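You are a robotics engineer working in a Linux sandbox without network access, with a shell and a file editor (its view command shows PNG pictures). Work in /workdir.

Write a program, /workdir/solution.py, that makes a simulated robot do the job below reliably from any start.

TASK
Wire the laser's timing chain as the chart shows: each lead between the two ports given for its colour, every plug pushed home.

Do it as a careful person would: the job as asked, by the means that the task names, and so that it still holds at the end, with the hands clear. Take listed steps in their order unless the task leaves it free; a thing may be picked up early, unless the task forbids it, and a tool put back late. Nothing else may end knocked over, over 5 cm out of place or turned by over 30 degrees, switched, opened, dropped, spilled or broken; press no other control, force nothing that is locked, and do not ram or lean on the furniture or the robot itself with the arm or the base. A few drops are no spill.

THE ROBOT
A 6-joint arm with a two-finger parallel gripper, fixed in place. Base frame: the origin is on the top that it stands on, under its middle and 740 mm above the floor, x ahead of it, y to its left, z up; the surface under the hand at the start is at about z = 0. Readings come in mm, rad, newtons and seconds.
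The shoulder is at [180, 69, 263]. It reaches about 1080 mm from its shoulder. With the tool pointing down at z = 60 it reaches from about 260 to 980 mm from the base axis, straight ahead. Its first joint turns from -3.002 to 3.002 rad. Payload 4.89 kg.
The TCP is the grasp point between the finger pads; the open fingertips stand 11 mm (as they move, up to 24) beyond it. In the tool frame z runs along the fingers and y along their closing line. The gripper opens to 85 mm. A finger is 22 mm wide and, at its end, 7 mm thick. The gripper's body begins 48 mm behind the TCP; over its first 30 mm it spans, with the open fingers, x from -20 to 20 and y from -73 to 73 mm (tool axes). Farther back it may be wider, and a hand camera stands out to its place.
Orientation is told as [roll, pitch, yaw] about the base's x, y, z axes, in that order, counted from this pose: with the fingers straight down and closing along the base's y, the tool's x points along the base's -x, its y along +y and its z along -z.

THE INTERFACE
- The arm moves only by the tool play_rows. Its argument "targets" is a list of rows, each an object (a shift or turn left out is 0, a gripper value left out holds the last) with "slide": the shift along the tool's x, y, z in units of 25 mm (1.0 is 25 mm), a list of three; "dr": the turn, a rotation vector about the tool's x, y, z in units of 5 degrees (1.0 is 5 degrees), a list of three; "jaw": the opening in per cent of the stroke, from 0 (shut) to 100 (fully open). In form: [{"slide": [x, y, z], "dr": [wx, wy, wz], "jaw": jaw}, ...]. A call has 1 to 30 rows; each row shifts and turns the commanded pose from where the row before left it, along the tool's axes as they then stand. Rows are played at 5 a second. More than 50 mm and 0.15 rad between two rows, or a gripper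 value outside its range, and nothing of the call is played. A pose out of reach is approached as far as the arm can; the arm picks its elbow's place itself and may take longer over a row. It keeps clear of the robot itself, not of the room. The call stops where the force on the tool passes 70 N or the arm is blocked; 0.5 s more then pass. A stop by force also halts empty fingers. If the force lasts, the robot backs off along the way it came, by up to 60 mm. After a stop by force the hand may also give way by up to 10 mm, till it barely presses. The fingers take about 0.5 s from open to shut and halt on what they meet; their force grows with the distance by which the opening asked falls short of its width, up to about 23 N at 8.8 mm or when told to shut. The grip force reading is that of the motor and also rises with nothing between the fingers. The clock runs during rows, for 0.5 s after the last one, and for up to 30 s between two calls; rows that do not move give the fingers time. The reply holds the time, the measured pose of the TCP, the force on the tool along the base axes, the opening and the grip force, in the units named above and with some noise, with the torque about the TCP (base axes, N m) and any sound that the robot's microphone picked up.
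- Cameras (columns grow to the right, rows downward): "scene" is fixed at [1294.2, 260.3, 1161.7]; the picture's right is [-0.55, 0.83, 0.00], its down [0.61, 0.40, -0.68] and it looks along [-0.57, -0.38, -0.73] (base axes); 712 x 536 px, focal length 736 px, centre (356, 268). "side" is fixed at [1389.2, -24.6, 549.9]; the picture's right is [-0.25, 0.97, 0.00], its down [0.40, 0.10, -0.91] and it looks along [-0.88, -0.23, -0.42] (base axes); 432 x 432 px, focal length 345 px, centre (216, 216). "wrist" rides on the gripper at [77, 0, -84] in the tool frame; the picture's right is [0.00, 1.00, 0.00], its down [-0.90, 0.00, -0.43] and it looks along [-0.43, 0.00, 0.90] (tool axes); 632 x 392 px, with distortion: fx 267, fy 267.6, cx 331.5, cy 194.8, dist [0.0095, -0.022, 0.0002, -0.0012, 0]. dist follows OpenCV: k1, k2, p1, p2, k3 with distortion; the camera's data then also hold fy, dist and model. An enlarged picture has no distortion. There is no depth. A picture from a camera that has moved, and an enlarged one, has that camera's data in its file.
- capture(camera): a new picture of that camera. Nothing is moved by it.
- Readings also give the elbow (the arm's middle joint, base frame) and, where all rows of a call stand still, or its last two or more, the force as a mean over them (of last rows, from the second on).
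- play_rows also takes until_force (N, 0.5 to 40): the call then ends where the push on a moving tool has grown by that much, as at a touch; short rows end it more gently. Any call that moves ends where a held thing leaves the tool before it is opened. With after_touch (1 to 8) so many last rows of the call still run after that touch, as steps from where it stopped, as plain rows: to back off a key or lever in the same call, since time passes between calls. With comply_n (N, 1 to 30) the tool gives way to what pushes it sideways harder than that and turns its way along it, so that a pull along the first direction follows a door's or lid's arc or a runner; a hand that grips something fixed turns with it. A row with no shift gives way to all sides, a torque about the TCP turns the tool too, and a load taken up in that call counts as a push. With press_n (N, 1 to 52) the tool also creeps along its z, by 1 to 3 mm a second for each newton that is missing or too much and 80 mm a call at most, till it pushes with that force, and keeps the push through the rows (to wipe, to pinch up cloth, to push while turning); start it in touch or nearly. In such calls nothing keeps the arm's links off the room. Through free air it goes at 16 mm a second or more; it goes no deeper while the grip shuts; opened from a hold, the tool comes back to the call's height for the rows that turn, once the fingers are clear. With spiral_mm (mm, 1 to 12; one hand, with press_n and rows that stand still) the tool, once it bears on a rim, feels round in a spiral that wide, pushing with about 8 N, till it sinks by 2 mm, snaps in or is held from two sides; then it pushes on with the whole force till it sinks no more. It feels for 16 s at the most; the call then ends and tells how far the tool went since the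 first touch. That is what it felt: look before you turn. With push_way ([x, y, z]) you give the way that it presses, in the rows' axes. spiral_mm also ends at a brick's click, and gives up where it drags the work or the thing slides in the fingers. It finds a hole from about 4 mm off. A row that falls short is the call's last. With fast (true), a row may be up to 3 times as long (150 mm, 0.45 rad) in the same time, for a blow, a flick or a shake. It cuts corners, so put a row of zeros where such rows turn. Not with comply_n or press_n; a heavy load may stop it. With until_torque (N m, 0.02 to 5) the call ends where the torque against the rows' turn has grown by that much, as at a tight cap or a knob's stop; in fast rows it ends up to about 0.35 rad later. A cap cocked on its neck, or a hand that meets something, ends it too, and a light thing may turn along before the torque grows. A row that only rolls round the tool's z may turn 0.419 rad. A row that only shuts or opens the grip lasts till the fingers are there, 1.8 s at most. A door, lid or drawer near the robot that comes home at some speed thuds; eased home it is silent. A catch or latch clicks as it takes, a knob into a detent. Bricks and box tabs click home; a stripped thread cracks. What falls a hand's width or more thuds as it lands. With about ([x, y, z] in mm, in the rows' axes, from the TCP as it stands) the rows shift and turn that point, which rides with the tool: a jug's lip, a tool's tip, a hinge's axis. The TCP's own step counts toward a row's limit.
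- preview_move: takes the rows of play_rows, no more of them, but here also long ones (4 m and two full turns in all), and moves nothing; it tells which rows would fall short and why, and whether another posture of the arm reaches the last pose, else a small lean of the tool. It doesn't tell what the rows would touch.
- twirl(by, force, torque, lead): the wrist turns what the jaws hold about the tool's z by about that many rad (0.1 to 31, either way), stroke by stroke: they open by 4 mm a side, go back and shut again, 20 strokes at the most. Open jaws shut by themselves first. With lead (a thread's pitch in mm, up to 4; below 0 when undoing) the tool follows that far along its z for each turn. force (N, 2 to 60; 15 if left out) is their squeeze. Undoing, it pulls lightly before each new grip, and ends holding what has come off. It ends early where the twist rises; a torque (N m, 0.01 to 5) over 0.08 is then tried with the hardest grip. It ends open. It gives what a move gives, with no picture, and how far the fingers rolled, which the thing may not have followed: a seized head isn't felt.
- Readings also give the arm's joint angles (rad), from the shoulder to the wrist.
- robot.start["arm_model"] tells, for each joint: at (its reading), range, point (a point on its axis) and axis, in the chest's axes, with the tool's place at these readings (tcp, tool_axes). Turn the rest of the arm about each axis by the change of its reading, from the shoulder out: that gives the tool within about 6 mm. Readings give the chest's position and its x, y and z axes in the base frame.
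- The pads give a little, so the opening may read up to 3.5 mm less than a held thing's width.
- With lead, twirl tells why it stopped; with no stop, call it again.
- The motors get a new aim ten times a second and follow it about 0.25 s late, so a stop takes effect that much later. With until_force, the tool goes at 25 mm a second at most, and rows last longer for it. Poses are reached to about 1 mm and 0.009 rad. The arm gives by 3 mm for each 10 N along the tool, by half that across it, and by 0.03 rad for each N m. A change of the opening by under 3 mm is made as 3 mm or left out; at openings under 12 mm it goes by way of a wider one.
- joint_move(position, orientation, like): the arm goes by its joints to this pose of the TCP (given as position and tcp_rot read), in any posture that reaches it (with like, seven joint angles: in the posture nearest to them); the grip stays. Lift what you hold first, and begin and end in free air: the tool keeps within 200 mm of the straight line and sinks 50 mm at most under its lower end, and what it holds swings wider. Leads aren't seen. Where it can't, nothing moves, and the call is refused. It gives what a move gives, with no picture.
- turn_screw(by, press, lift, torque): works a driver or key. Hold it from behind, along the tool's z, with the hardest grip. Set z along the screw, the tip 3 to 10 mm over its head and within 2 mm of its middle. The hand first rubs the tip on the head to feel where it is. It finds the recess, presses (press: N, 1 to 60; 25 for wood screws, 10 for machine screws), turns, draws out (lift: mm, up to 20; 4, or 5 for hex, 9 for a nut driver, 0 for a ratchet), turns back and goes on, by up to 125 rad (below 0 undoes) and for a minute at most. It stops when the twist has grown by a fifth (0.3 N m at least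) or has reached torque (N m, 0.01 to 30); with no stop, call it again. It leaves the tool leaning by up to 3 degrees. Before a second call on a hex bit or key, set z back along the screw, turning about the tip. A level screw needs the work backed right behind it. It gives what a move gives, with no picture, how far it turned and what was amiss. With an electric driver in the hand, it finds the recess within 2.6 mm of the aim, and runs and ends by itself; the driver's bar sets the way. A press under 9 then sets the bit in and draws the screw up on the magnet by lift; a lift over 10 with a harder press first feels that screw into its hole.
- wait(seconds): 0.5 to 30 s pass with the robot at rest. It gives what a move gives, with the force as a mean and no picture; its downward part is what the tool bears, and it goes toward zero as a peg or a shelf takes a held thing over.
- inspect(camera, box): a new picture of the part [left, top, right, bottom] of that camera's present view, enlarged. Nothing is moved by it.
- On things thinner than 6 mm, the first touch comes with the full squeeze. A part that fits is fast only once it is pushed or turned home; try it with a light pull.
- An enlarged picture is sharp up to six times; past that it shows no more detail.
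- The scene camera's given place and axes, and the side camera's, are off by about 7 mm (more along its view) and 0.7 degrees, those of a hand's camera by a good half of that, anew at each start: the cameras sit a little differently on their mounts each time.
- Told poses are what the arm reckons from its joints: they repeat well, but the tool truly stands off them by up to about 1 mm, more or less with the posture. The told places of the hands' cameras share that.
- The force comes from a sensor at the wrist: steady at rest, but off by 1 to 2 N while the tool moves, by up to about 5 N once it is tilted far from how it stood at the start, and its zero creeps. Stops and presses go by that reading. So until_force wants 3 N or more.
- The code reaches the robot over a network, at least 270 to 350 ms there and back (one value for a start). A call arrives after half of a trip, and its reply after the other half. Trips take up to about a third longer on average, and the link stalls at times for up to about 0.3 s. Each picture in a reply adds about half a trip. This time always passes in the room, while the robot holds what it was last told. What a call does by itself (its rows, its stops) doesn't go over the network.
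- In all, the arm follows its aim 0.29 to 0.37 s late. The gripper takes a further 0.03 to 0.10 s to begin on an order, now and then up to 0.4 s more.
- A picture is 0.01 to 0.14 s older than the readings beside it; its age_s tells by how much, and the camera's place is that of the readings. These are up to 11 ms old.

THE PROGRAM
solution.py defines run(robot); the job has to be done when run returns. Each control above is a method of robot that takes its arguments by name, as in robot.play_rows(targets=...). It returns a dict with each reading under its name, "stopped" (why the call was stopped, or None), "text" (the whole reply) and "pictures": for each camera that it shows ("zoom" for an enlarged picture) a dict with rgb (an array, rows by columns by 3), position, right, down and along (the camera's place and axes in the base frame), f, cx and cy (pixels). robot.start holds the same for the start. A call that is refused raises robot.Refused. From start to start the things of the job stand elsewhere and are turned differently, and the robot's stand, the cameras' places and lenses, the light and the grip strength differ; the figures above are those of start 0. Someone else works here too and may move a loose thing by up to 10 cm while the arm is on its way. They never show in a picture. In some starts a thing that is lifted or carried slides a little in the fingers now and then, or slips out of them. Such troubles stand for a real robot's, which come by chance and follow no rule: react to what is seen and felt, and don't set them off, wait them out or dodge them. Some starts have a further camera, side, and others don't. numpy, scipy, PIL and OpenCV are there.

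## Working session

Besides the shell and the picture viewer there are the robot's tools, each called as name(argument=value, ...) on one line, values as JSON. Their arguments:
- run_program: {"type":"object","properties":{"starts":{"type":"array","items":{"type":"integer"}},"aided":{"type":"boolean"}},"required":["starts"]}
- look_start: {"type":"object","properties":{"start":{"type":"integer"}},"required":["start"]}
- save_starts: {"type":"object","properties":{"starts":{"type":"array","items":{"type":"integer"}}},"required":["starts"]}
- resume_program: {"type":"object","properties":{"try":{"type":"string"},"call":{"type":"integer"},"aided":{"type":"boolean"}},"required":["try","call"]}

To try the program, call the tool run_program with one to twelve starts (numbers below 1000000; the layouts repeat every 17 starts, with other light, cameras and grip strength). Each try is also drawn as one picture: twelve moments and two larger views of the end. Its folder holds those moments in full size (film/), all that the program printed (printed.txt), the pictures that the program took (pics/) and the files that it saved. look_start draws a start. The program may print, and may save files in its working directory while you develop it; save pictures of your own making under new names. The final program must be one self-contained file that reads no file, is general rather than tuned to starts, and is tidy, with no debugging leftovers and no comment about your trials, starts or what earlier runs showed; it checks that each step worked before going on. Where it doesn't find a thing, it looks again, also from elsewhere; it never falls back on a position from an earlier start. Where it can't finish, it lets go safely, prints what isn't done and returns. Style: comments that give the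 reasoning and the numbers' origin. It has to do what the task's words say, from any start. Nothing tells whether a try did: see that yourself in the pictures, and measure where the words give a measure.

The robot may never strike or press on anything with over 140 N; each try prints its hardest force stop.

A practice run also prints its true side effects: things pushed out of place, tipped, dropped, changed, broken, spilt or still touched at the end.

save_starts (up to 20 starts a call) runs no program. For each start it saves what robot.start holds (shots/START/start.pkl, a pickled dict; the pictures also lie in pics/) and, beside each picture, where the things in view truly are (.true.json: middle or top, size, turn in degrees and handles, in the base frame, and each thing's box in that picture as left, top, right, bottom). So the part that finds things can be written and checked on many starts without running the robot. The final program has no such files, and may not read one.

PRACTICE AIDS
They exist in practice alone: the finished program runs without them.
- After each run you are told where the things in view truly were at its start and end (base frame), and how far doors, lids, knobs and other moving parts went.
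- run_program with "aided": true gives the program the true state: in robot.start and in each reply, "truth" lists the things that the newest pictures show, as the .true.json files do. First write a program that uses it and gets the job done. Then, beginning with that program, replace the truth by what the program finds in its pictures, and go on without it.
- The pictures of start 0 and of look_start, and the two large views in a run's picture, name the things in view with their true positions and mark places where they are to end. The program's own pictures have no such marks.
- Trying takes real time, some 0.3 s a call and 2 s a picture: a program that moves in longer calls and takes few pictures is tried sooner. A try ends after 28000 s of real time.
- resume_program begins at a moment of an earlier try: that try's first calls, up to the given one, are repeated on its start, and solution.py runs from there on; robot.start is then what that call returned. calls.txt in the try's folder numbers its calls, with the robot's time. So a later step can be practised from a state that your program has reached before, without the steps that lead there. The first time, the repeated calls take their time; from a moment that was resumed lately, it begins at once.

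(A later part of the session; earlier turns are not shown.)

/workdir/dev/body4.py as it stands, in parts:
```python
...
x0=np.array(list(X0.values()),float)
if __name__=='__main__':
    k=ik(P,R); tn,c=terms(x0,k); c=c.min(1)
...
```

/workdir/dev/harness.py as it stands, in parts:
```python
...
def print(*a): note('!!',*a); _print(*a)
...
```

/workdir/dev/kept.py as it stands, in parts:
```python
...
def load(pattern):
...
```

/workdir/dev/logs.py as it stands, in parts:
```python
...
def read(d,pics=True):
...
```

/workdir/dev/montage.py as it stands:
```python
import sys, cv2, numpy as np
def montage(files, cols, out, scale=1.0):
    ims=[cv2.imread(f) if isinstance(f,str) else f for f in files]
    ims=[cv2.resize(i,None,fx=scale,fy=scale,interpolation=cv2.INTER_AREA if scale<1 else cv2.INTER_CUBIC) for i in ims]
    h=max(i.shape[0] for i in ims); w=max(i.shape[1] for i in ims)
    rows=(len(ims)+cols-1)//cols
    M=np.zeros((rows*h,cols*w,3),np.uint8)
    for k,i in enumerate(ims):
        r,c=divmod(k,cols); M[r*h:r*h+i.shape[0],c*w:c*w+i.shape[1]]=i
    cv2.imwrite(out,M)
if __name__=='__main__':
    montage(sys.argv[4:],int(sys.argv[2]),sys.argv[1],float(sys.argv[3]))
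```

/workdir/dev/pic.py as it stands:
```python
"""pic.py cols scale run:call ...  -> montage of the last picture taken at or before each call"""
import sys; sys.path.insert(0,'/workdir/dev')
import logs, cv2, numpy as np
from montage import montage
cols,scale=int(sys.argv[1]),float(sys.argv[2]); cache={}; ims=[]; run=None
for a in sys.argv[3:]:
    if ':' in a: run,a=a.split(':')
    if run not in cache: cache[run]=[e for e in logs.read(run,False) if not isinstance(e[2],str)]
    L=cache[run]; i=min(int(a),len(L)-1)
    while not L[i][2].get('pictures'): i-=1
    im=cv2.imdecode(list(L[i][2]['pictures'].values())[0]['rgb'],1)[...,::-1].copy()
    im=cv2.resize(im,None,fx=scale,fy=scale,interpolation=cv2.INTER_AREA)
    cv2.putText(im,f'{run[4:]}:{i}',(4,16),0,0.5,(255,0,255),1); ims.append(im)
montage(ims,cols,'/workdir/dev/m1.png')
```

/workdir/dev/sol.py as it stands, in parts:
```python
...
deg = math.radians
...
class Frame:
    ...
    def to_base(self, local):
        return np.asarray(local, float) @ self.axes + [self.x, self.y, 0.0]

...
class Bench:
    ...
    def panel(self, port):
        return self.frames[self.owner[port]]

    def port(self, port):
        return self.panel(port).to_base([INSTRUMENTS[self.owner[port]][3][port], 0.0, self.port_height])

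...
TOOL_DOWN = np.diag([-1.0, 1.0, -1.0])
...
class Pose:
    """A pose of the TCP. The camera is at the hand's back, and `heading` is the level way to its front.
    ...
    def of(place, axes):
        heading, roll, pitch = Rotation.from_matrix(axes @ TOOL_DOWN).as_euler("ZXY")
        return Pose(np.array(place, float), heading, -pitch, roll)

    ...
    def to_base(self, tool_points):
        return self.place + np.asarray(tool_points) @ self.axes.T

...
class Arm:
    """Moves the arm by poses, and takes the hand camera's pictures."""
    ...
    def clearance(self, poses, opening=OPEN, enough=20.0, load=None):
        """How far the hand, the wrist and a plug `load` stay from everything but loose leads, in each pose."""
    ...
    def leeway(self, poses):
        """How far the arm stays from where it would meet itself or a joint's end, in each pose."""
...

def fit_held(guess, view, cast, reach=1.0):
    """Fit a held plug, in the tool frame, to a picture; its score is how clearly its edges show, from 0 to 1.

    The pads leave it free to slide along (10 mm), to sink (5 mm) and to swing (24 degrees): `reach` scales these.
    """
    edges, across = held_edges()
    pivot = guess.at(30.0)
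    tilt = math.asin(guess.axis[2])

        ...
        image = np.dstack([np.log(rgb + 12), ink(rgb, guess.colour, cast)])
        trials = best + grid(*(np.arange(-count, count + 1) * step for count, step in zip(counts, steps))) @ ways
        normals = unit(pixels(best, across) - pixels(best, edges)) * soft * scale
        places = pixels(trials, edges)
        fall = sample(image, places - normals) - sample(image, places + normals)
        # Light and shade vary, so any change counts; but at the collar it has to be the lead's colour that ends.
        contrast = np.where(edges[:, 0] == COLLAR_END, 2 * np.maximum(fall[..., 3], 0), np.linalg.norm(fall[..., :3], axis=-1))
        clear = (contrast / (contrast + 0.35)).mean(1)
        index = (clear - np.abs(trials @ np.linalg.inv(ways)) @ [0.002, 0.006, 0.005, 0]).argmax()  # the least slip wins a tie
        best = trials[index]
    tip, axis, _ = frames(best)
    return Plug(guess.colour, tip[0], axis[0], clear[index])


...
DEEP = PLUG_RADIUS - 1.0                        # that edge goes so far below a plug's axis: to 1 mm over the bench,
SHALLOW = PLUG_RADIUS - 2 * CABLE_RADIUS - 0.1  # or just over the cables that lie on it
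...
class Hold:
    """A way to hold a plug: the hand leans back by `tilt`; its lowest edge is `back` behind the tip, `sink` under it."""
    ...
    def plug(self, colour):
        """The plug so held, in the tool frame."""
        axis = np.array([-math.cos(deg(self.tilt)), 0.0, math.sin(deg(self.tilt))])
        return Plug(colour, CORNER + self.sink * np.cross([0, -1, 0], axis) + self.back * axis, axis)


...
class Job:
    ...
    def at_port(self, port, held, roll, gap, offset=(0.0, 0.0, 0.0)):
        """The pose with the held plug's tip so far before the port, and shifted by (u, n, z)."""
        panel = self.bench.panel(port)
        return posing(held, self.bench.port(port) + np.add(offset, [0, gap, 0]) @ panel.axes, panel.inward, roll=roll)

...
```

```bash
cd /workdir/dev; python3 logs.py 024_start6 122 128 | cut -c1-200; python3 logs.py 024_start6 254 285 | grep -v inspect | cut -c1-200; python3 pic.py 3 0.8 024_start6:121 253 271 288 307 025_start11:245 249 256 274 024_start7:125 129 136
```

```text
122 play_rows 18 {} t 229.6 [276.9, -273.9, 64.6] [0.005, -0.002, 0.948] F [-0.1, -0.3, 0.4] w 14.8  {}
123 play_rows 1 {'until_force': 6.0} t 232.4 [277.1, -273.9, 26.3] [-0.002, -0.002, 0.946] F [-0.4, 0.2, 1.5] w 14.8 stopped in row 1: the force on the tool changed by as much a {'stopped in row 1': "
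124 play_rows 1 {} t 233.9 [277.1, -273.8, 26.3] [-0.002, -0.002, 0.946] F [-0.6, 0.1, -0.2] w 2.0  {}
125 play_rows 11 {'until_force': 6.0} t 235.3 [277.5, -274.1, 26.1] [0.001, 0.005, 0.953] F [-0.4, 0.1, 0.3] w 2.0 stopped in row 2: the force on the tool changed by as much a {'stopped in row 2': "th
126 play_rows 1 {} t 236.7 [277.5, -274.0, 26.0] [0.002, 0.005, 0.951] F [-0.7, -0.1, -0.4] w 19.2  {}
127 play_rows 6 {} t 238.9 [272.2, -282.1, 87.8] [0.002, 0.005, 0.951] F [-0.6, 0.3, -0.5] w 19.2  {}
254 play_rows 11 {} t 506.5 [344.0, -199.7, 67.2] [0.0, -0.523, -2.932] F [-1.6, 0.1, -1.0] w 14.8  {}
255 play_rows 1 {'until_force': 6.0} t 509.2 [344.1, -200.2, 30.0] [0.0, -0.523, -2.932] F [-1.8, 1.0, 0.7] w 14.5 stopped in row 1: the force on the tool changed by as much a {'stopped in row 1': "th
256 play_rows 1 {} t 510.6 [344.1, -200.2, 30.2] [0.0, -0.523, -2.932] F [-1.4, 1.0, -1.1] w 19.5  {}
257 play_rows 6 {} t 512.9 [364.1, -196.4, 88.4] [-0.006, -0.525, -2.928] F [-1.4, 0.3, -2.2] w 19.5  {}
258 play_rows 11 {} t 516.1 [340.0, -245.1, 230.1] [0.005, 0.075, -1.574] F [-1.3, 0.4, -0.6] w 19.5  {}
260 preview 18 every row is in reach
261 preview 11 every row is in reach
262 play_rows 14 {} t 522.4 [369.0, -193.6, 67.3] [0.003, -0.522, 0.206] F [-0.2, -0.1, 1.2] w 19.5  {}
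263 play_rows 1 {'until_force': 6.0} t 525.2 [369.6, -194.6, 29.5] [0.002, -0.522, 0.206] F [-0.3, 0.9, 4.0] w 19.5 stopped in row 1: the force on the tool changed by as much a {'stopped in row 1': "t
264 play_rows 1 {} t 526.7 [369.5, -195.1, 29.5] [-0.002, -0.523, 0.208] F [0.1, -1.3, 5.2] w 12.8  {}
265 play_rows 11 {'until_force': 6.0} t 528.0 [369.6, -195.2, 29.7] [-0.002, -0.523, 0.209] F [0.5, 0.2, 2.7] w 12.8 stopped in row 2: the force on the tool changed by as much a {'stopped in row 2': "
266 play_rows 1 {} t 529.4 [370.5, -194.5, 29.9] [0.007, -0.518, 0.215] F [-0.6, -0.3, 0.7] w 18.8  {}
267 preview 3 every row is in reach
268 play_rows 6 {} t 532.0 [349.6, -198.7, 88.3] [0.004, -0.522, 0.214] F [-0.7, 0.3, 0.6] w 18.8  {}
269 preview 11 every row is in reach
270 play_rows 15 {} t 536.5 [339.3, -244.5, 229.7] [0.002, 0.082, -1.569] F [-1.4, -0.4, -0.2] w 18.8  {}
272 play_rows 11 {} t 541.3 [385.2, -194.1, 66.9] [0.008, -0.529, -2.885] F [-1.0, 0.3, -1.3] w 18.8  {}
273 play_rows 1 {'until_force': 6.0} t 544.2 [385.3, -194.1, 30.0] [-0.003, -0.523, -2.878] F [-1.7, 0.9, 1.5] w 18.5 stopped in row 1: the force on the tool changed by as much a {'stopped in row 1': 
274 play_rows 1 {} t 545.6 [385.4, -194.2, 30.2] [-0.002, -0.523, -2.88] F [-0.8, -0.3, -0.2] w 12.8  {}
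275 play_rows 11 {'until_force': 6.0} t 547.0 [385.5, -193.8, 30.2] [-0.003, -0.523, -2.878] F [-0.8, -0.1, -0.3] w 12.8 stopped in row 2: the force on the tool changed by as much a {'stopped in row 2
276 play_rows 1 {} t 548.4 [385.3, -192.4, 30.4] [-0.003, -0.523, -2.878] F [-0.8, -0.1, -1.6] w 18.8  {}
277 play_rows 6 {} t 550.6 [405.2, -188.0, 89.2] [-0.002, -0.522, -2.878] F [-0.6, 0.5, -2.0] w 18.8  {}
278 play_rows 11 {} t 553.9 [341.4, -247.6, 229.5] [0.007, 0.08, -1.571] F [-1.3, 0.1, -0.2] w 18.8  {}
280 play_rows 14 {} t 559.4 [370.2, -199.6, 66.5] [0.002, -0.519, 0.258] F [-1.1, 0.1, 0.9] w 18.8  {}
281 play_rows 1 {'until_force': 6.0} t 562.3 [371.5, -199.8, 29.8] [0.002, -0.518, 0.267] F [-1.0, 0.8, 3.8] w 18.5 stopped in row 1: the force on the tool changed by as much a {'stopped in row 1': "t
282 play_rows 1 {} t 563.7 [371.5, -199.9, 30.1] [0.0, -0.518, 0.267] F [-0.7, -0.7, 1.9] w 12.8  {}
283 play_rows 11 {'until_force': 6.0} t 565.0 [371.4, -200.0, 30.0] [-0.002, -0.52, 0.269] F [-0.8, -0.2, 2.3] w 12.8 stopped in row 2: the force on the tool changed by as much a {'stopped in row 2': 
284 play_rows 1 {} t 566.5 [371.2, -200.0, 30.1] [0.004, -0.529, 0.259] F [-0.9, -0.3, 1.5] w 18.8  {}
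```

View /workdir/dev/m1.png

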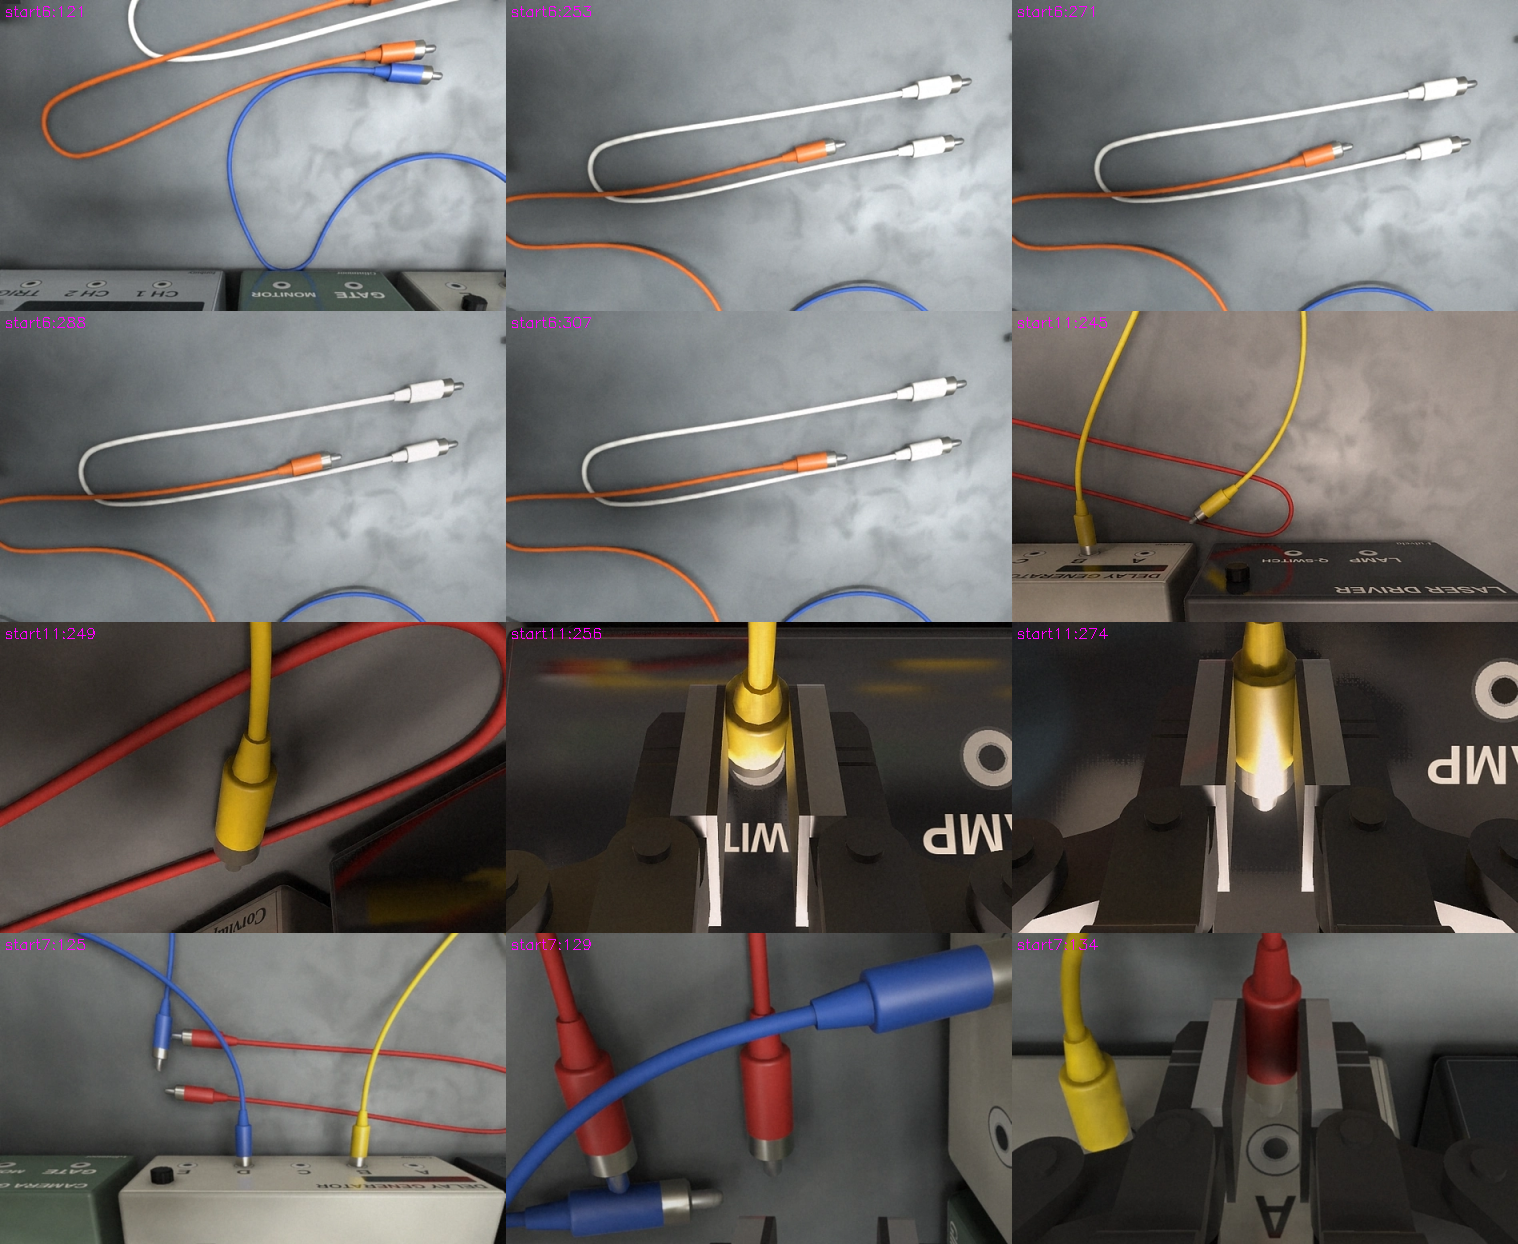

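```bash
cd /workdir/dev; cat > t17.py <<'EOF'
"""descents: planned vs reached"""
import glob,logs,sys,re,numpy as np,os
from sol import *
rows=[]
for d in sorted(glob.glob('/workdir/runs/02[345]_*')):
    r=os.path.basename(d); L=[e for e in logs.read(r,False) if not isinstance(e[2],str)]
    prev=None
    for i,(n,kw,rep) in enumerate(L[:-1]):
        if n=='play_rows' and kw.get('until_force') and prev is not None and L[i+1][0]=='play_rows' and L[i+1][1]['targets'][0].get('jaw') is not None and len(L[i+1][1]['targets'])==1 and len(kw['targets'])<=2:
            A=Rotation.from_euler("xyz", prev["tcp_rot"]).as_matrix() @ TOOL_DOWN
            goal=np.array(prev['position'])+sum(A@np.array(t['slide'])*25 for t in kw['targets'])
            p=Pose.of(rep['position'],Rotation.from_euler("xyz", rep["tcp_rot"]).as_matrix() @ TOOL_DOWN)
            low=min(p.to_base([11,y,24])[2] for y in (-16,16))
            if rep['stopped']: rows.append((r[4:],i,round(math.degrees(p.tilt)),round(math.degrees(p.roll)),round(p.place[2]-goal[2],1),round(low,1),np.round(p.place[:2]),L[i+1][2]['grip_width']))
            else: rows.append(None)
        if 'position' in rep: prev=rep
print(len(rows),sum(r is not None for r in rows))
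for r in rows:
    if r: print(*r)
EOF
python3 t17.py; python3 - <<'EOF'
import glob,re,numpy as np
for f in sorted(glob.glob('/workdir/runs/02[345]_*/notes.txt')):
    hold=None; first=False
    for l in open(f):
        if '==' in l: what=l.split()[2:4]
        if ' hold ' in l: hold=re.sub('[a-zA-Z=()]','',l.split('hold')[1]).strip(); first=True; H=[]
        if ' held ' in l:
            v=[float(x) for x in re.findall(r'-?\d+\.?\d*',l.split('held')[1])]; H.append(v[:5])
        if ' push ' in l and first:
            first=False
            df=np.array([[float(x) for x in p.split('/')] for p in re.findall(r'-?\d+\.\d/-?\d+',l)]); k=np.argmax(df[:,1]>3.5); t=np.interp(3.5,df[k-1:k+1,1],df[k-1:k+1,0])
            if np.linalg.norm(H[0][:3])>2.5 or abs(H[0][3])>4 or abs(t+1.8)>1.6 or 'False' in l: print(f.split('/')[3][4:],l.split()[0],what,hold,H,'touch',round(t,1),'end',df[-1],l.split()[2])
EOF
```

```text
246 15
start4 101 21 0 6.5 7.3 [ 311. -623.] 25.6
start5 73 21 0 3.9 4.7 [ 460. -269.] 12.7
start0 78 21 0 4.0 4.8 [ 598. -191.] 12.9
start3 213 21 0 3.7 4.5 [ 402. -236.] 12.9
start3 270 28 0 11.6 12.5 [ 340. -152.] 18.9
start6 123 0 0 1.6 2.2 [ 277. -274.] 2.0
start6 255 30 0 3.0 3.7 [ 344. -200.] 19.5
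start6 263 30 0 2.5 3.2 [ 370. -195.] 12.8
start6 273 30 0 3.0 3.7 [ 385. -194.] 12.8
start6 281 30 0 2.8 3.5 [ 372. -200.] 12.8
start6 290 30 0 2.1 2.8 [ 373. -202.] 12.8
start6 299 30 0 2.0 2.7 [ 374. -200.] 12.8
start7 348 13 0 4.1 8.0 [480. -94.] 18.4
start7 368 21 0 7.4 8.2 [460. -85.] 19.2
start15 184 20 0 4.6 5.8 [ 484. -260.] 19.6
start2 [135] ['blue', 'TRIG'] 12, 53, 5.5 0 0 [[3.0, 0.6, -2.0, -0.8, 0.59], [0.3, 0.0, -0.0, -0.4, 0.59]] touch -4.1 end [-14.1  17. ] False
start2 [314] ['blue', 'TRIG'] 12, 53, 5.5 0 0 [[3.6, 0.8, -1.8, -1.5, 0.6], [-0.0, -0.1, -0.3, 0.6, 0.56]] touch -7.2 end [-9.8 24. ] False
start4 [229] ['blue', 'D'] 8, 39, 2.4 14 17 [[0.1, 1.0, -3.1, 6.3, 0.53], [0.1, -0.1, 0.3, -0.4, 0.58]] touch -2.4 end [-10.2  17. ] True
start5 [122] ['yellow', 'B'] 20, 38, 5.5 14 0 [[2.9, -0.2, -2.2, 3.8, 0.58], [0.1, -0.2, -0.1, 0.2, 0.55]] touch -3.2 end [-10.6  15. ] True
start0 [383] ['white', 'E'] 20, 38, 5.5 0 0 [[2.2, -0.5, -1.2, 0.4, 0.53]] touch -1.9 end [-10.9  15. ] True
start7 [87] ['yellow', 'B'] 12, 39, 2.4 0 9 [[0.9, 0.6, -2.5, 1.7, 0.6]] touch -2.9 end [-10.5  14. ] True
start7 [212] ['green', 'C'] 20, 38, 5.5 0 0 [[1.8, 0.5, 3.5, -1.5, 0.56], [-0.0, 0.1, 0.0, 0.0, 0.56]] touch -3.7 end [-11.7  16. ] True
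start7 [336] ['white', 'CH'] 12, 53, 5.5 -7 0 [[1.1, 1.0, -3.1, 8.4, 0.44], [0.9, -0.2, 2.3, -7.8, 0.46]] touch -2.8 end [-10.8  18. ] True
start8 [326] ['yellow', 'B'] 20, 38, 5.5 0 0 [[2.4, 0.2, -1.0, 1.0, 0.64]] touch -3.3 end [-11.2  17. ] True
start10 [59] ['yellow', 'B'] 12, 44, 2.4 0 17 [[2.9, 0.1, 3.7, -3.6, 0.53], [0.4, 0.0, -0.0, -0.7, 0.54]] touch -2.8 end [-10.6  16. ] True
start10 [91] ['yellow', 'Q-SWITCH'] 27, 38, 5.5 0 0 [[3.8, -0.2, 0.5, -0.8, 0.55], [0.7, 0.0, -0.2, -0.2, 0.54]] touch -4.1 end [-12.4  17. ] True
start10 [151] ['blue', 'TRIG'] 27, 38, 5.5 0 0 [[5.6, -0.2, 2.4, 2.5, 0.56], [0.7, 0.0, -0.1, -0.4, 0.58]] touch -7.6 end [-15.5  12. ] False
start10 [244] ['orange', 'CH'] 20, 38, 5.5 0 0 [[0.5, -0.1, -0.3, 1.7, 0.62]] touch -3.4 end [-11.5  16. ] True
start10 [412] ['green', 'C'] 20, 38, 5.5 0 0 [[2.1, 0.0, 0.2, 0.4, 0.62]] touch -3.6 end [-12.1  16. ] True
start11 [271] ['yellow', 'Q-SWITCH'] 35, 38, 5.5 7 0 [[0.9, -0.2, -3.4, 11.3, 0.44], [-1.7, 0.0, -6.9, 17.5, 0.43]] touch -2.5 end [-15.1  10. ] False
start13 [111] ['yellow', 'Q-SWITCH'] 20, 38, 5.5 0 0 [[3.6, 0.4, -1.3, 1.4, 0.57], [0.7, 0.0, -0.4, 0.0, 0.56]] touch -3.0 end [-11.  17.] True
start14 [204] ['white', 'CH'] 8, 39, 2.4 0 0 [[6.0, -0.2, -1.3, 1.4, 0.56], [0.0, 0.0, 0.0, 0.0, 0.56]] touch -1.5 end [-9. 15.] True
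start16 [91] ['blue', 'TRIG'] 20, 50, 5.5 0 0 [[2.2, -0.2, -0.2, -0.8, 0.53]] touch -4.7 end [-12.7  18. ] True
start16 [234] ['yellow', 'B'] 20, 38, 5.5 0 0 [[2.6, -0.1, -1.1, 0.6, 0.61]] touch -3.7 end [-11.5  15. ] True
```

```bash
cd /workdir/dev; cat kept.py; cat > t18.py <<'EOF'
"""fit_held variants against the touch"""
from kept import *
import glob,re,os,inspect,sol,pickle,sys
from multiprocessing import Pool
src=inspect.getsource(sol.fit_held)
def variant(w):
    ns=dict(vars(sol)); exec(src.replace('[0.002, 0.006, 0.005, 0]',str(w)),ns); return ns['fit_held']
V=[variant(w) for w in ([0.002,0.006,0.005,0],[0.002,0.012,0.005,0],[0.004,0.02,0.005,0],[0.004,0.03,0.008,0])]
def one(d):
    r=os.path.basename(d); K={k['call']:k for k in load(r) if k['tag']=='before'}; out=[]; first=False
    for l in open(d+'/notes.txt'):
        if ' hold ' in l: hold=re.sub('[a-zA-Z=()]','',l.split('hold')[1]).strip(); first=True; H=[]
        if ' held ' in l: H.append((int(l.split(']')[0][1:]),[float(x) for x in re.findall(r'-?\d+\.?\d*',l.split('held')[1])]))
        if ' push ' in l and first:
            first=False
            df=np.array([[float(x) for x in p.split('/')] for p in re.findall(r'-?\d+\.\d/-?\d+',l)]); k=np.argmax(df[:,1]>3.5); t=np.interp(3.5,df[k-1:k+1,1],df[k-1:k+1,0])
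            k=K[H[0][0]]; g=k['plug']; true=sum(h[1][0] for h in H)+t+1.8; res=[]
            for f in V:
                s=f(g,k['view'],k['cast']); res.append([(s.tip-g.tip)@g.axis,(s.tip-g.tip)@np.cross([0,-1,0],g.axis),math.degrees(math.asin(s.axis[2])-math.asin(g.axis[2])),s.score])
            out.append((r,H[0][0],hold,true,np.array(res)))
    return out
if __name__=='__main__':
    R=sum(Pool(2).map(one,sorted(glob.glob('/workdir/runs/02[345]_*'))),[]); pickle.dump(R,open('t18.pkl','wb'))
    true=np.array([r[3] for r in R]); A=np.array([r[4] for r in R]); np.set_printoptions(precision=2,suppress=True,linewidth=200)
    print('prior: mean %.2f sd %.2f'%(true.mean(),true.std()))
    for i in range(len(V)): e=A[:,i,0]-true; print(i,'along err mean %.2f sd %.2f max %.1f'%(e.mean(),e.std(),abs(e).max()),'up sd %.2f'%A[:,i,1].std(),'swing sd %.2f'%A[:,i,2].std(),'min score %.2f'%A[:,i,3].min())
    for r in R:
        if abs(r[3])>2 or np.abs(r[4][2,:2]).max()>2: print(r[0][4:],r[1],r[2],round(r[3],1),r[4][[0,2],:3].round(1).tolist())
EOF
time python3 t18.py
```

```text
import sys; sys.path.insert(0,'/workdir/dev')
from sol import *
import pickle, glob
np.set_printoptions(precision=2,suppress=True,linewidth=200)
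def load(pattern):
    out=[]
    for d in sorted(glob.glob('/workdir/runs/'+pattern)):
        with open(d+'/kept.pkl','rb') as f:
            while True:
                try: tag,call,cast,p,v,frames,ph=pickle.load(f)
                except Exception: break
                w=View.__new__(View); w.__dict__.update(v); w.rgb=cv2.imdecode(v['rgb'],1); w.pose=Pose(**v['pose'])
                b=Bench(Frame(0,0,0)); b.frames={k:Frame(**x) for k,x in frames.items()}; b.port_height=ph
                out.append(dict(run=d.split('/')[-1],tag=tag,call=call,cast=cast,plug=Plug(**p),view=w,bench=b))
    return out
prior: mean 0.36 sd 0.91
0 along err mean 0.28 sd 0.88 max 5.3 up sd 0.81 swing sd 1.26 min score 0.44
1 along err mean 0.05 sd 0.83 max 3.1 up sd 0.78 swing sd 1.20 min score 0.44
2 along err mean -0.02 sd 0.86 max 3.0 up sd 0.76 swing sd 1.20 min score 0.44
3 along err mean -0.03 sd 0.87 max 3.6 up sd 0.72 swing sd 0.98 min score 0.44
start4 214 8, 39, 2.4 14 17 -0.4 [[0.1, -3.1, 6.3], [0.1, -3.1, 6.3]]
start5 249 20, 38, 5.5 0 0 2.1 [[2.2, 0.0, 0.6], [0.9, 0.5, 1.3]]
start0 370 20, 38, 5.5 0 0 2.1 [[2.2, -1.2, 0.4], [0.5, -0.6, 1.1]]
start7 196 20, 38, 5.5 0 0 -0.1 [[1.8, 3.5, -1.5], [1.8, 3.5, -1.5]]
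start7 320 12, 53, 5.5 -7 0 1.0 [[1.1, -3.1, 8.4], [1.1, -3.1, 8.4]]
start10 44 12, 44, 2.4 0 17 2.3 [[2.9, 3.7, -3.6], [2.1, 3.9, -2.5]]
start10 74 27, 38, 5.5 0 0 2.2 [[3.8, 0.5, -0.8], [0.9, 1.4, 0.7]]
start10 134 27, 38, 5.5 0 0 0.4 [[5.6, 2.4, 2.5], [2.9, 3.2, 3.2]]
start11 254 35, 38, 5.5 7 0 -1.5 [[0.9, -3.4, 11.3], [0.9, -3.4, 11.3]]
start13 95 20, 38, 5.5 0 0 3.1 [[3.6, -1.3, 1.4], [1.5, -0.6, 2.5]]
start14 190 8, 39, 2.4 0 0 6.3 [[6.0, -1.3, 1.4], [3.3, 0.4, 2.7]]
start15 205 20, 38, 5.5 0 0 2.4 [[1.2, -0.4, 0.8], [0.4, -0.0, 1.1]]
real	1m49.879s
user	3m13.731s
sys	0m8.848s
```

```bash
cd /workdir/dev; grep -A14 "^\[541\]" ../runs/023_start2/notes.txt | cut -c1-200; python3 logs.py 023_start2 546 560 | cut -c1-260; grep -h -A3 "== .* TRIG\|== .* CH 2" ../runs/02[345]*/notes.txt | grep hold | awk '{print $3,$4,$5}' | sort | uniq -c
```

```text
[541] == white CH 2 [-28. 314.] 96 0.87 
[545]   measured [468.7 -39.2   6.6] 1.7 2 [1.   0.95 0.73 1.   1.   0.86 0.93]
[548]   hold Hold(tilt=8, back=44, sink=5.5) 0 0
[556]   held [-0.2  0.8 -9.7] 23.1 0.46 12.7 35.7
[556] !! white lead to CH 2: the port can't be reached with the plug held so
[562] == white CH 2 [-186.  110.] -54 0.84 
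[566]   measured [ 309.4 -243.9    9.2] -0.8 2 [1.   1.   1.   1.   0.77 0.64 0.86]
[569]   hold Hold(tilt=8, back=44, sink=5.5) 0 0
[579]   held [-0.2  0.8 -0.9] 1.4 0.52 12.7 35.4
[579]   ports [[0.2, -0.0, 0.3]]
[592]   push True 3.8/0 1.5/-0 -0.0/-0 -1.2/1 -3.1/4 -4.1/4 -5.1/7 -5.6/10 -6.5/13 -9.6/9 -10.9/11 -10.9/15 [-2. 15.  3.]
[597]   sits CH 2 [ 0.  -1.2  0.3] [1.   0.91 1.   0.92 0.85 0.86 0.86]
[599] == green C [ 88. 323.] -54 0.98 
[603]   measured [583.9 -32.2   5.6] 0.8 2 [1.   1.   1.   1.   0.62 1.   1.  ]
[603]   hold Hold(tilt=20, back=38, sink=5.5) 0 0
546 preview 17 would fall short: row 16 (row 16: the arm would meet the robot's body; short by 10.0 mm and 0.0 rad; another posture of the arm reaches the last pose)
547 preview 19 would fall short: row 18 (row 18: the arm would meet the robot's body; short by 8.0 mm and 0.0 rad; another posture of the arm reaches the last pose)
548 preview 17 every row is in reach
549 play_rows 1 {} t 870.4 [460.2, -40.2, 66.0] [0.0, -0.169, 0.119] F [0.6, 0.0, 0.6] w 18.9  {}
550 play_rows 1 {'until_force': 6.0} t 872.9 [460.7, -40.3, 25.9] [0.0, -0.169, 0.119] F [-0.4, 0.1, 2.1] w 18.9  {}
551 play_rows 1 {} t 874.3 [460.7, -40.3, 26.0] [0.0, -0.169, 0.119] F [-0.6, 0.2, 0.5] w 12.7  {}
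552 preview 18 would fall short: row 17 (row 17: the arm would meet the robot's body; short by 3.0 mm and 0.0 rad; another posture of the arm reaches the last pose)
553 preview 20 would fall short: row 19 (row 19: the arm would meet the robot's body; short by 3.0 mm and 0.0 rad; another posture of the arm reaches the last pose)
554 preview 18 every row is in reach
555 play_rows 28 {'until_force': 6.0} t 897.6 [106.8, -316.2, 60.8] [-0.002, -0.148, -1.564] F [0.8, -0.3, 0.4] w 12.7  {}
556 inspect {'camera': 'wrist', 'box': [216, 201, 437, 338]}
557 preview 8 every row is in reach
558 play_rows 15 {'until_force': 6.0} t 910.3 [306.5, -225.8, 30.4] [0.0, -0.145, -1.569] F [-0.2, 0.4, -0.7] w 12.7  {}
559 play_rows 1 {} t 911.7 [306.5, -225.8, 30.5] [0.0, -0.145, -1.569] F [0.0, 0.3, -0.5] w 19.7  {}
      1 Hold(tilt=12, back=44, sink=2.4)
      3 Hold(tilt=12, back=53, sink=5.5)
      1 Hold(tilt=14, back=38, sink=5.5)
      1 Hold(tilt=16, back=50, sink=5.5)
     24 Hold(tilt=20, back=38, sink=5.5)
      1 Hold(tilt=20, back=50, sink=5.5)
      1 Hold(tilt=27, back=38, sink=5.5)
      1 Hold(tilt=8, back=39, sink=2.4)
      2 Hold(tilt=8, back=44, sink=5.5)
```

```bash
cd /workdir/dev; cat > t19.py <<'EOF'
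"""offline: L7 TRIG, home pose only, wide scan"""
from sol import *
import sol,pickle,time,logs,sys
np.set_printoptions(precision=1,suppress=True,linewidth=200)
s=[e for e in logs.read('024_start7',False)][0][2]
import kept
k=kept.load('024_start7')[0]
class R: start=logs.read('024_start7')[0][2]
arm=Arm(R); arm.bench=k['bench']; job=Job(arm,arm.bench); port='TRIG'
print(arm.bench.port('TRIG'),math.degrees(arm.bench.panel('TRIG').turn),arm.bench.port('CH 2'))
out=[]
for sink in (DEEP,SHALLOW):
 for back in (26,32,38,44,50,54):
    for tilt in (-8,-4,0,4,8,12,16,20,24,28):
        held=Hold(tilt,back,sink).plug('red')
        rolls=np.arange(-80,81,5)
        ps=[job.at_port(port,held,deg(r),-9) for r in rolls]
        c=arm.clearance(ps,opening=14); l=arm.leeway(ps)
        for r,a,b in zip(rolls,c,l): out.append((min(a,b),a,b,tilt,back,sink,r))
out.sort(reverse=True)
for o in out[:25]: print(np.array(o))
EOF
python3 t19.py
```

```text
[  96.52 -260.6    39.11] -11.393711254511587 [ 150.44 -271.46   39.11]
[ -1.01  -1.01   0.6   20.    32.     5.5  -50.  ]
[ -1.01  -1.01   2.25  20.    32.     2.4  -50.  ]
[ -1.01  -1.01   0.54  20.    32.     2.4  -45.  ]
[ -1.01  -1.01   1.36  20.    32.     2.4  -60.  ]
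[ -1.01  -1.01   0.42  20.    32.     5.5  -55.  ]
[ -1.01  -1.01   0.11  20.    32.     5.5  -60.  ]
[ -1.01  -1.01  -0.46  20.    32.     5.5  -45.  ]
[ -1.01  -1.01   1.88  20.    32.     2.4  -55.  ]
[ -1.01  -1.01   1.03  20.    32.     2.4  -65.  ]
[ -1.01  -1.01  -0.19  20.    32.     5.5  -65.  ]
[ -1.3   -1.3    1.87  20.    32.     2.4  -70.  ]
[ -1.31  -1.01  -1.31  20.    32.     2.4  -40.  ]
[ -1.74   2.9   -1.74  24.    32.     2.4  -50.  ]
[ -1.98  -1.01  -1.98  20.    32.     5.5  -40.  ]
[ -2.04   4.99  -2.04  20.    38.     2.4  -50.  ]
[ -2.3   2.9  -2.3  24.   32.    2.4 -55. ]
[ -2.36  -2.36   0.33  20.    32.     5.5  -70.  ]
[ -2.42  -2.42  -1.7   28.    26.     2.4  -50.  ]
[ -2.42  -2.42  -2.09  28.    26.     2.4  -55.  ]
[ -2.44   2.49  -2.44  16.    44.     2.4  -50.  ]
[ -2.57   4.99  -2.57  20.    38.     2.4  -55.  ]
[ -2.63  -2.42  -2.63  28.    26.     2.4  -60.  ]
[ -2.71  -1.96  -2.71  24.    32.     2.4  -70.  ]
[ -2.71  -2.71  -2.47  28.    26.     2.4  -70.  ]
[ -2.93   2.49  -2.93  16.    44.     2.4  -55.  ]
```

```bash
cd /workdir/dev; cat > t20.py <<'EOF'
"""force and torque along a push, in tool axes"""
import logs,sys
from sol import *
np.set_printoptions(precision=2,suppress=True,linewidth=200)
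L=[e for e in logs.read(sys.argv[1],False) if not isinstance(e[2],str)]; z=None
for i in range(int(sys.argv[2]),int(sys.argv[3])):
    n,kw,r=L[i]
    if 'position' not in r or n not in('wait','play_rows'): continue
    A=Rotation.from_euler("xyz", r["tcp_rot"]).as_matrix() @ TOOL_DOWN; F=np.array(r.get('mean force',r['ft_force'])); T=np.array(r['ft_torque'])
    if n=='wait' or z is None: z=F,T; print('--')
    p=Pose.of(r['position'],A); f=(F-z[0])@A; t=(T-z[1])@A
    print(i,p.to_base([0,0,20]).round(1),np.degrees([p.heading,p.tilt,p.roll]).round(1),'F',f.round(0),'T',t,'z_app %.0f'%(1000*t[1]/f[0]) if abs(f[0])>3 else '')
EOF
python3 t20.py 023_start2 300 365
```

```text
--
301 [  52.9 -306.9   44.5] [-89.9  11.3 -30.1] F [0. 0. 0.] T [0. 0. 0.] 
--
302 [  52.9 -306.9   44.5] [-89.9  11.3 -30.1] F [0. 0. 0.] T [0. 0. 0.] 
303 [  52.9 -308.3   44.4] [-89.9  11.3 -30.1] F [ 0.  0. -0.] T [ 0.04 -0.09  0.01] 
304 [  53.1 -309.8   44.5] [-89.9  11.3 -30.1] F [ 0.  0. -0.] T [ 0.03 -0.01  0.02] 
305 [  52.7 -312.    45.1] [-89.9  11.3 -30.1] F [-0. -0.  1.] T [-0.09  0.05  0.03] 
306 [  52.7 -313.1   45.3] [-89.9  11.3 -30.1] F [-1. -1.  1.] T [-0.08  0.09  0.03] 
307 [  52.5 -314.4   44.7] [-90.1  11.3 -29.7] F [ 1. -0.  0.] T [-0.14  0.16  0.02] 
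308 [  52.5 -316.    44.2] [-90.1  11.3 -29.7] F [ 3. -1.  2.] T [-0.04  0.21  0.03] z_app 67
309 [  52.4 -316.6   44.4] [-90.   11.2 -29.7] F [ 5. -0.  1.] T [-0.06  0.21 -0.  ] z_app 42
310 [  52.4 -317.5   44.4] [-90.   11.  -29.6] F [9. 0. 0.] T [-0.03  0.26 -0.  ] z_app 30
311 [  52.5 -317.9   44.5] [-89.9  10.7 -29.8] F [12. -1. -2.] T [-0.08  0.32  0.01] z_app 25
312 [  52.6 -318.2   44.8] [-89.9  10.5 -29.8] F [17. -1. -3.] T [-0.04  0.32  0.05] z_app 19
313 [  52.7 -318.6   44.9] [-89.9  10.2 -29.8] F [21. -1. -5.] T [-0.07  0.43  0.08] z_app 21
314 [  52.9 -318.9   45. ] [-89.8  10.2 -29.7] F [23. -1. -6.] T [-0.05  0.39  0.04] z_app 17
315 [  52.8 -318.8   44.7] [-89.9  11.  -29.7] F [6. 0. 1.] T [-0.07  0.19 -0.01] z_app 30
316 [  52.8 -306.8   46. ] [-90.   11.6 -29.7] F [ 0. -1.  0.] T [-0.15 -0.02  0.01] 
318 [  52.8 -306.8   44.6] [-90.1  11.6 -29.7] F [-0. -1.  0.] T [-0.19  0.04  0.02] 
--
319 [  52.8 -306.8   44.6] [-90.1  11.6 -29.7] F [0. 0. 0.] T [0. 0. 0.] 
320 [  52.9 -308.3   44.7] [-90.1  11.6 -29.7] F [ 0.  0. -0.] T [ 0.03 -0.03  0.01] 
321 [  52.9 -309.7   44.6] [-90.1  11.6 -29.7] F [ 0.  1. -0.] T [ 0.03 -0.02  0.02] 
322 [  52.4 -312.    45.7] [-90.1  11.6 -29.7] F [ 0.  1. -0.] T [0.04 0.01 0.01] 
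323 [  52.6 -313.3   45.4] [-90.1  11.6 -29.7] F [ 0.  1. -0.] T [ 0.08 -0.06  0.02] 
324 [  52.8 -315.1   45.1] [-90.1  11.6 -29.7] F [ 2.  1. -0.] T [0.03 0.02 0.01] 
325 [  52.9 -316.    45.3] [-90.   11.4 -29.7] F [ 4.  0. -1.] T [0.08 0.06 0.02] z_app 16
326 [  52.8 -317.    45.1] [-90.1  11.3 -29.8] F [ 7. -0. -3.] T [0.08 0.1  0.03] z_app 14
327 [  52.9 -317.5   45.1] [-90.   11.  -29.7] F [10.  0. -4.] T [0.08 0.18 0.02] z_app 18
328 [  52.9 -317.8   45.1] [-90.1  11.  -29.9] F [14. -1. -5.] T [0.13 0.18 0.05] z_app 13
329 [  53.  -317.9   45. ] [-90.1  10.7 -29.9] F [17. -1. -7.] T [0.11 0.22 0.06] z_app 13
330 [  53.  -318.6   45.2] [-90.   10.5 -29.9] F [22. -1. -7.] T [0.16 0.28 0.06] z_app 13
331 [  52.9 -319.3   44.6] [-90.   10.4 -29.8] F [25.  0. -7.] T [ 0.11  0.38 -0.01] z_app 15
332 [  52.8 -319.3   44.5] [-90.   11.2 -29.7] F [7. 2. 1.] T [ 0.03  0.2  -0.03] z_app 29
333 [  52.3 -309.3   45.7] [-90.3  11.9 -29.8] F [0. 1. 0.] T [ 0.07 -0.02  0.01] 
335 [  53.  -309.1   44.8] [-90.1  12.3 -30.1] F [ 0.  0. -0.] T [ 0.02 -0.03  0.  ] 
--
336 [  53.  -309.2   44.8] [-90.1  12.3 -30.1] F [0. 0. 0.] T [0. 0. 0.] 
337 [  53.1 -310.6   44.7] [-90.1  12.3 -30.1] F [-1. -0.  0.] T [-0.04  0.13  0.  ] 
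338 [  52.4 -312.7   44.6] [-90.1  12.3 -30.1] F [-0.  0.  0.] T [0.01 0.04 0.01] 
339 [  52.4 -314.1   44.4] [-90.1  12.3 -30.1] F [-0.  0.  0.] T [0.01 0.04 0.  ] 
340 [  52.4 -315.    44.4] [-90.   12.2 -29.6] F [3. 1. 2.] T [-0.04  0.12 -0.06] 
341 [  52.4 -316.5   44.4] [-90.2  12.4 -29.7] F [ 5.  0. -1.] T [0.05 0.17 0.01] z_app 36
342 [  52.5 -317.2   44.5] [-90.   12.  -29.8] F [ 7.  0. -0.] T [-0.07  0.19 -0.03] z_app 27
343 [  52.3 -317.8   44.5] [-90.2  12.  -29.9] F [11. -1. -3.] T [-0.01  0.24  0.04] z_app 22
344 [  52.2 -318.3   44.2] [-89.9  11.8 -29.7] F [14. -0. -5.] T [-0.08  0.15  0.01] z_app 10
345 [  52.5 -319.    44.4] [-89.9  11.5 -29.8] F [19. -0. -6.] T [0.01 0.27 0.01] z_app 15
346 [  52.6 -319.1   44.6] [-89.9  11.2 -29.8] F [22. -0. -5.] T [0.06 0.45 0.02] z_app 20
347 [  52.5 -319.7   44.5] [-89.8  10.8 -29.7] F [27.  1. -7.] T [-0.02  0.55  0.  ] z_app 21
348 [  52.4 -319.8   44.4] [-89.9  12.  -29.6] F [5. 1. 1.] T [-0.07  0.21 -0.05] z_app 38
349 [  52.2 -311.    45.3] [-90.1  12.7 -29.7] F [-0.  0.  1.] T [-0.01  0.04  0.01] 
351 [  52.4 -311.2   44. ] [-90.1  12.6 -29.7] F [-0.  0.  1.] T [0.04 0.05 0.01] 
--
352 [  52.4 -311.3   44.1] [-90.1  12.6 -29.7] F [0. 0. 0.] T [0. 0. 0.] 
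353 [  52.4 -312.7   43.9] [-90.1  12.6 -29.7] F [ 0.  0. -0.] T [0.05 0.02 0.01] 
354 [  52.4 -314.2   43.8] [-90.1  12.6 -29.7] F [ 0. -0. -0.] T [0. 0. 0.] 
355 [  52.8 -315.5   44.1] [-90.1  12.4 -29.7] F [ 3. -1. -0.] T [-0.02  0.06  0.04] 
356 [  52.7 -316.5   44.2] [-90.1  12.4 -29.7] F [ 4. -0. -2.] T [-0.    0.02  0.04] z_app 5
357 [  52.6 -316.9   44.5] [-90.2  12.2 -29.9] F [ 7. -2. -3.] T [-0.03  0.05  0.06] z_app 8
358 [  52.4 -317.9   44.6] [-90.1  12.1 -29.8] F [10. -1. -6.] T [-0.08  0.11  0.01] z_app 12
359 [  52.4 -318.4   44.5] [-89.8  12.  -29.9] F [14. -1. -7.] T [-0.03  0.19  0.01] z_app 13
360 [  52.4 -318.6   44.2] [-89.9  11.9 -29.9] F [17. -2. -7.] T [0.06 0.2  0.08] z_app 12
361 [  52.2 -319.5   44.2] [-89.8  11.7 -29.9] F [21. -2. -9.] T [-0.01  0.3   0.05] z_app 14
362 [  52.  -323.7   43.1] [-89.8  11.8 -29.8] F [17. -1. -4.] T [-0.11  0.29  0.02] z_app 17
363 [  52.1 -323.7   43.1] [-89.8  11.8 -29.9] F [18. -2. -4.] T [-0.08  0.3   0.05] z_app 16
364 [  51.9 -323.7   42.9] [-89.8  12.2 -29.7] F [7. 0. 1.] T [-0.11  0.16 -0.01] z_app 25
```

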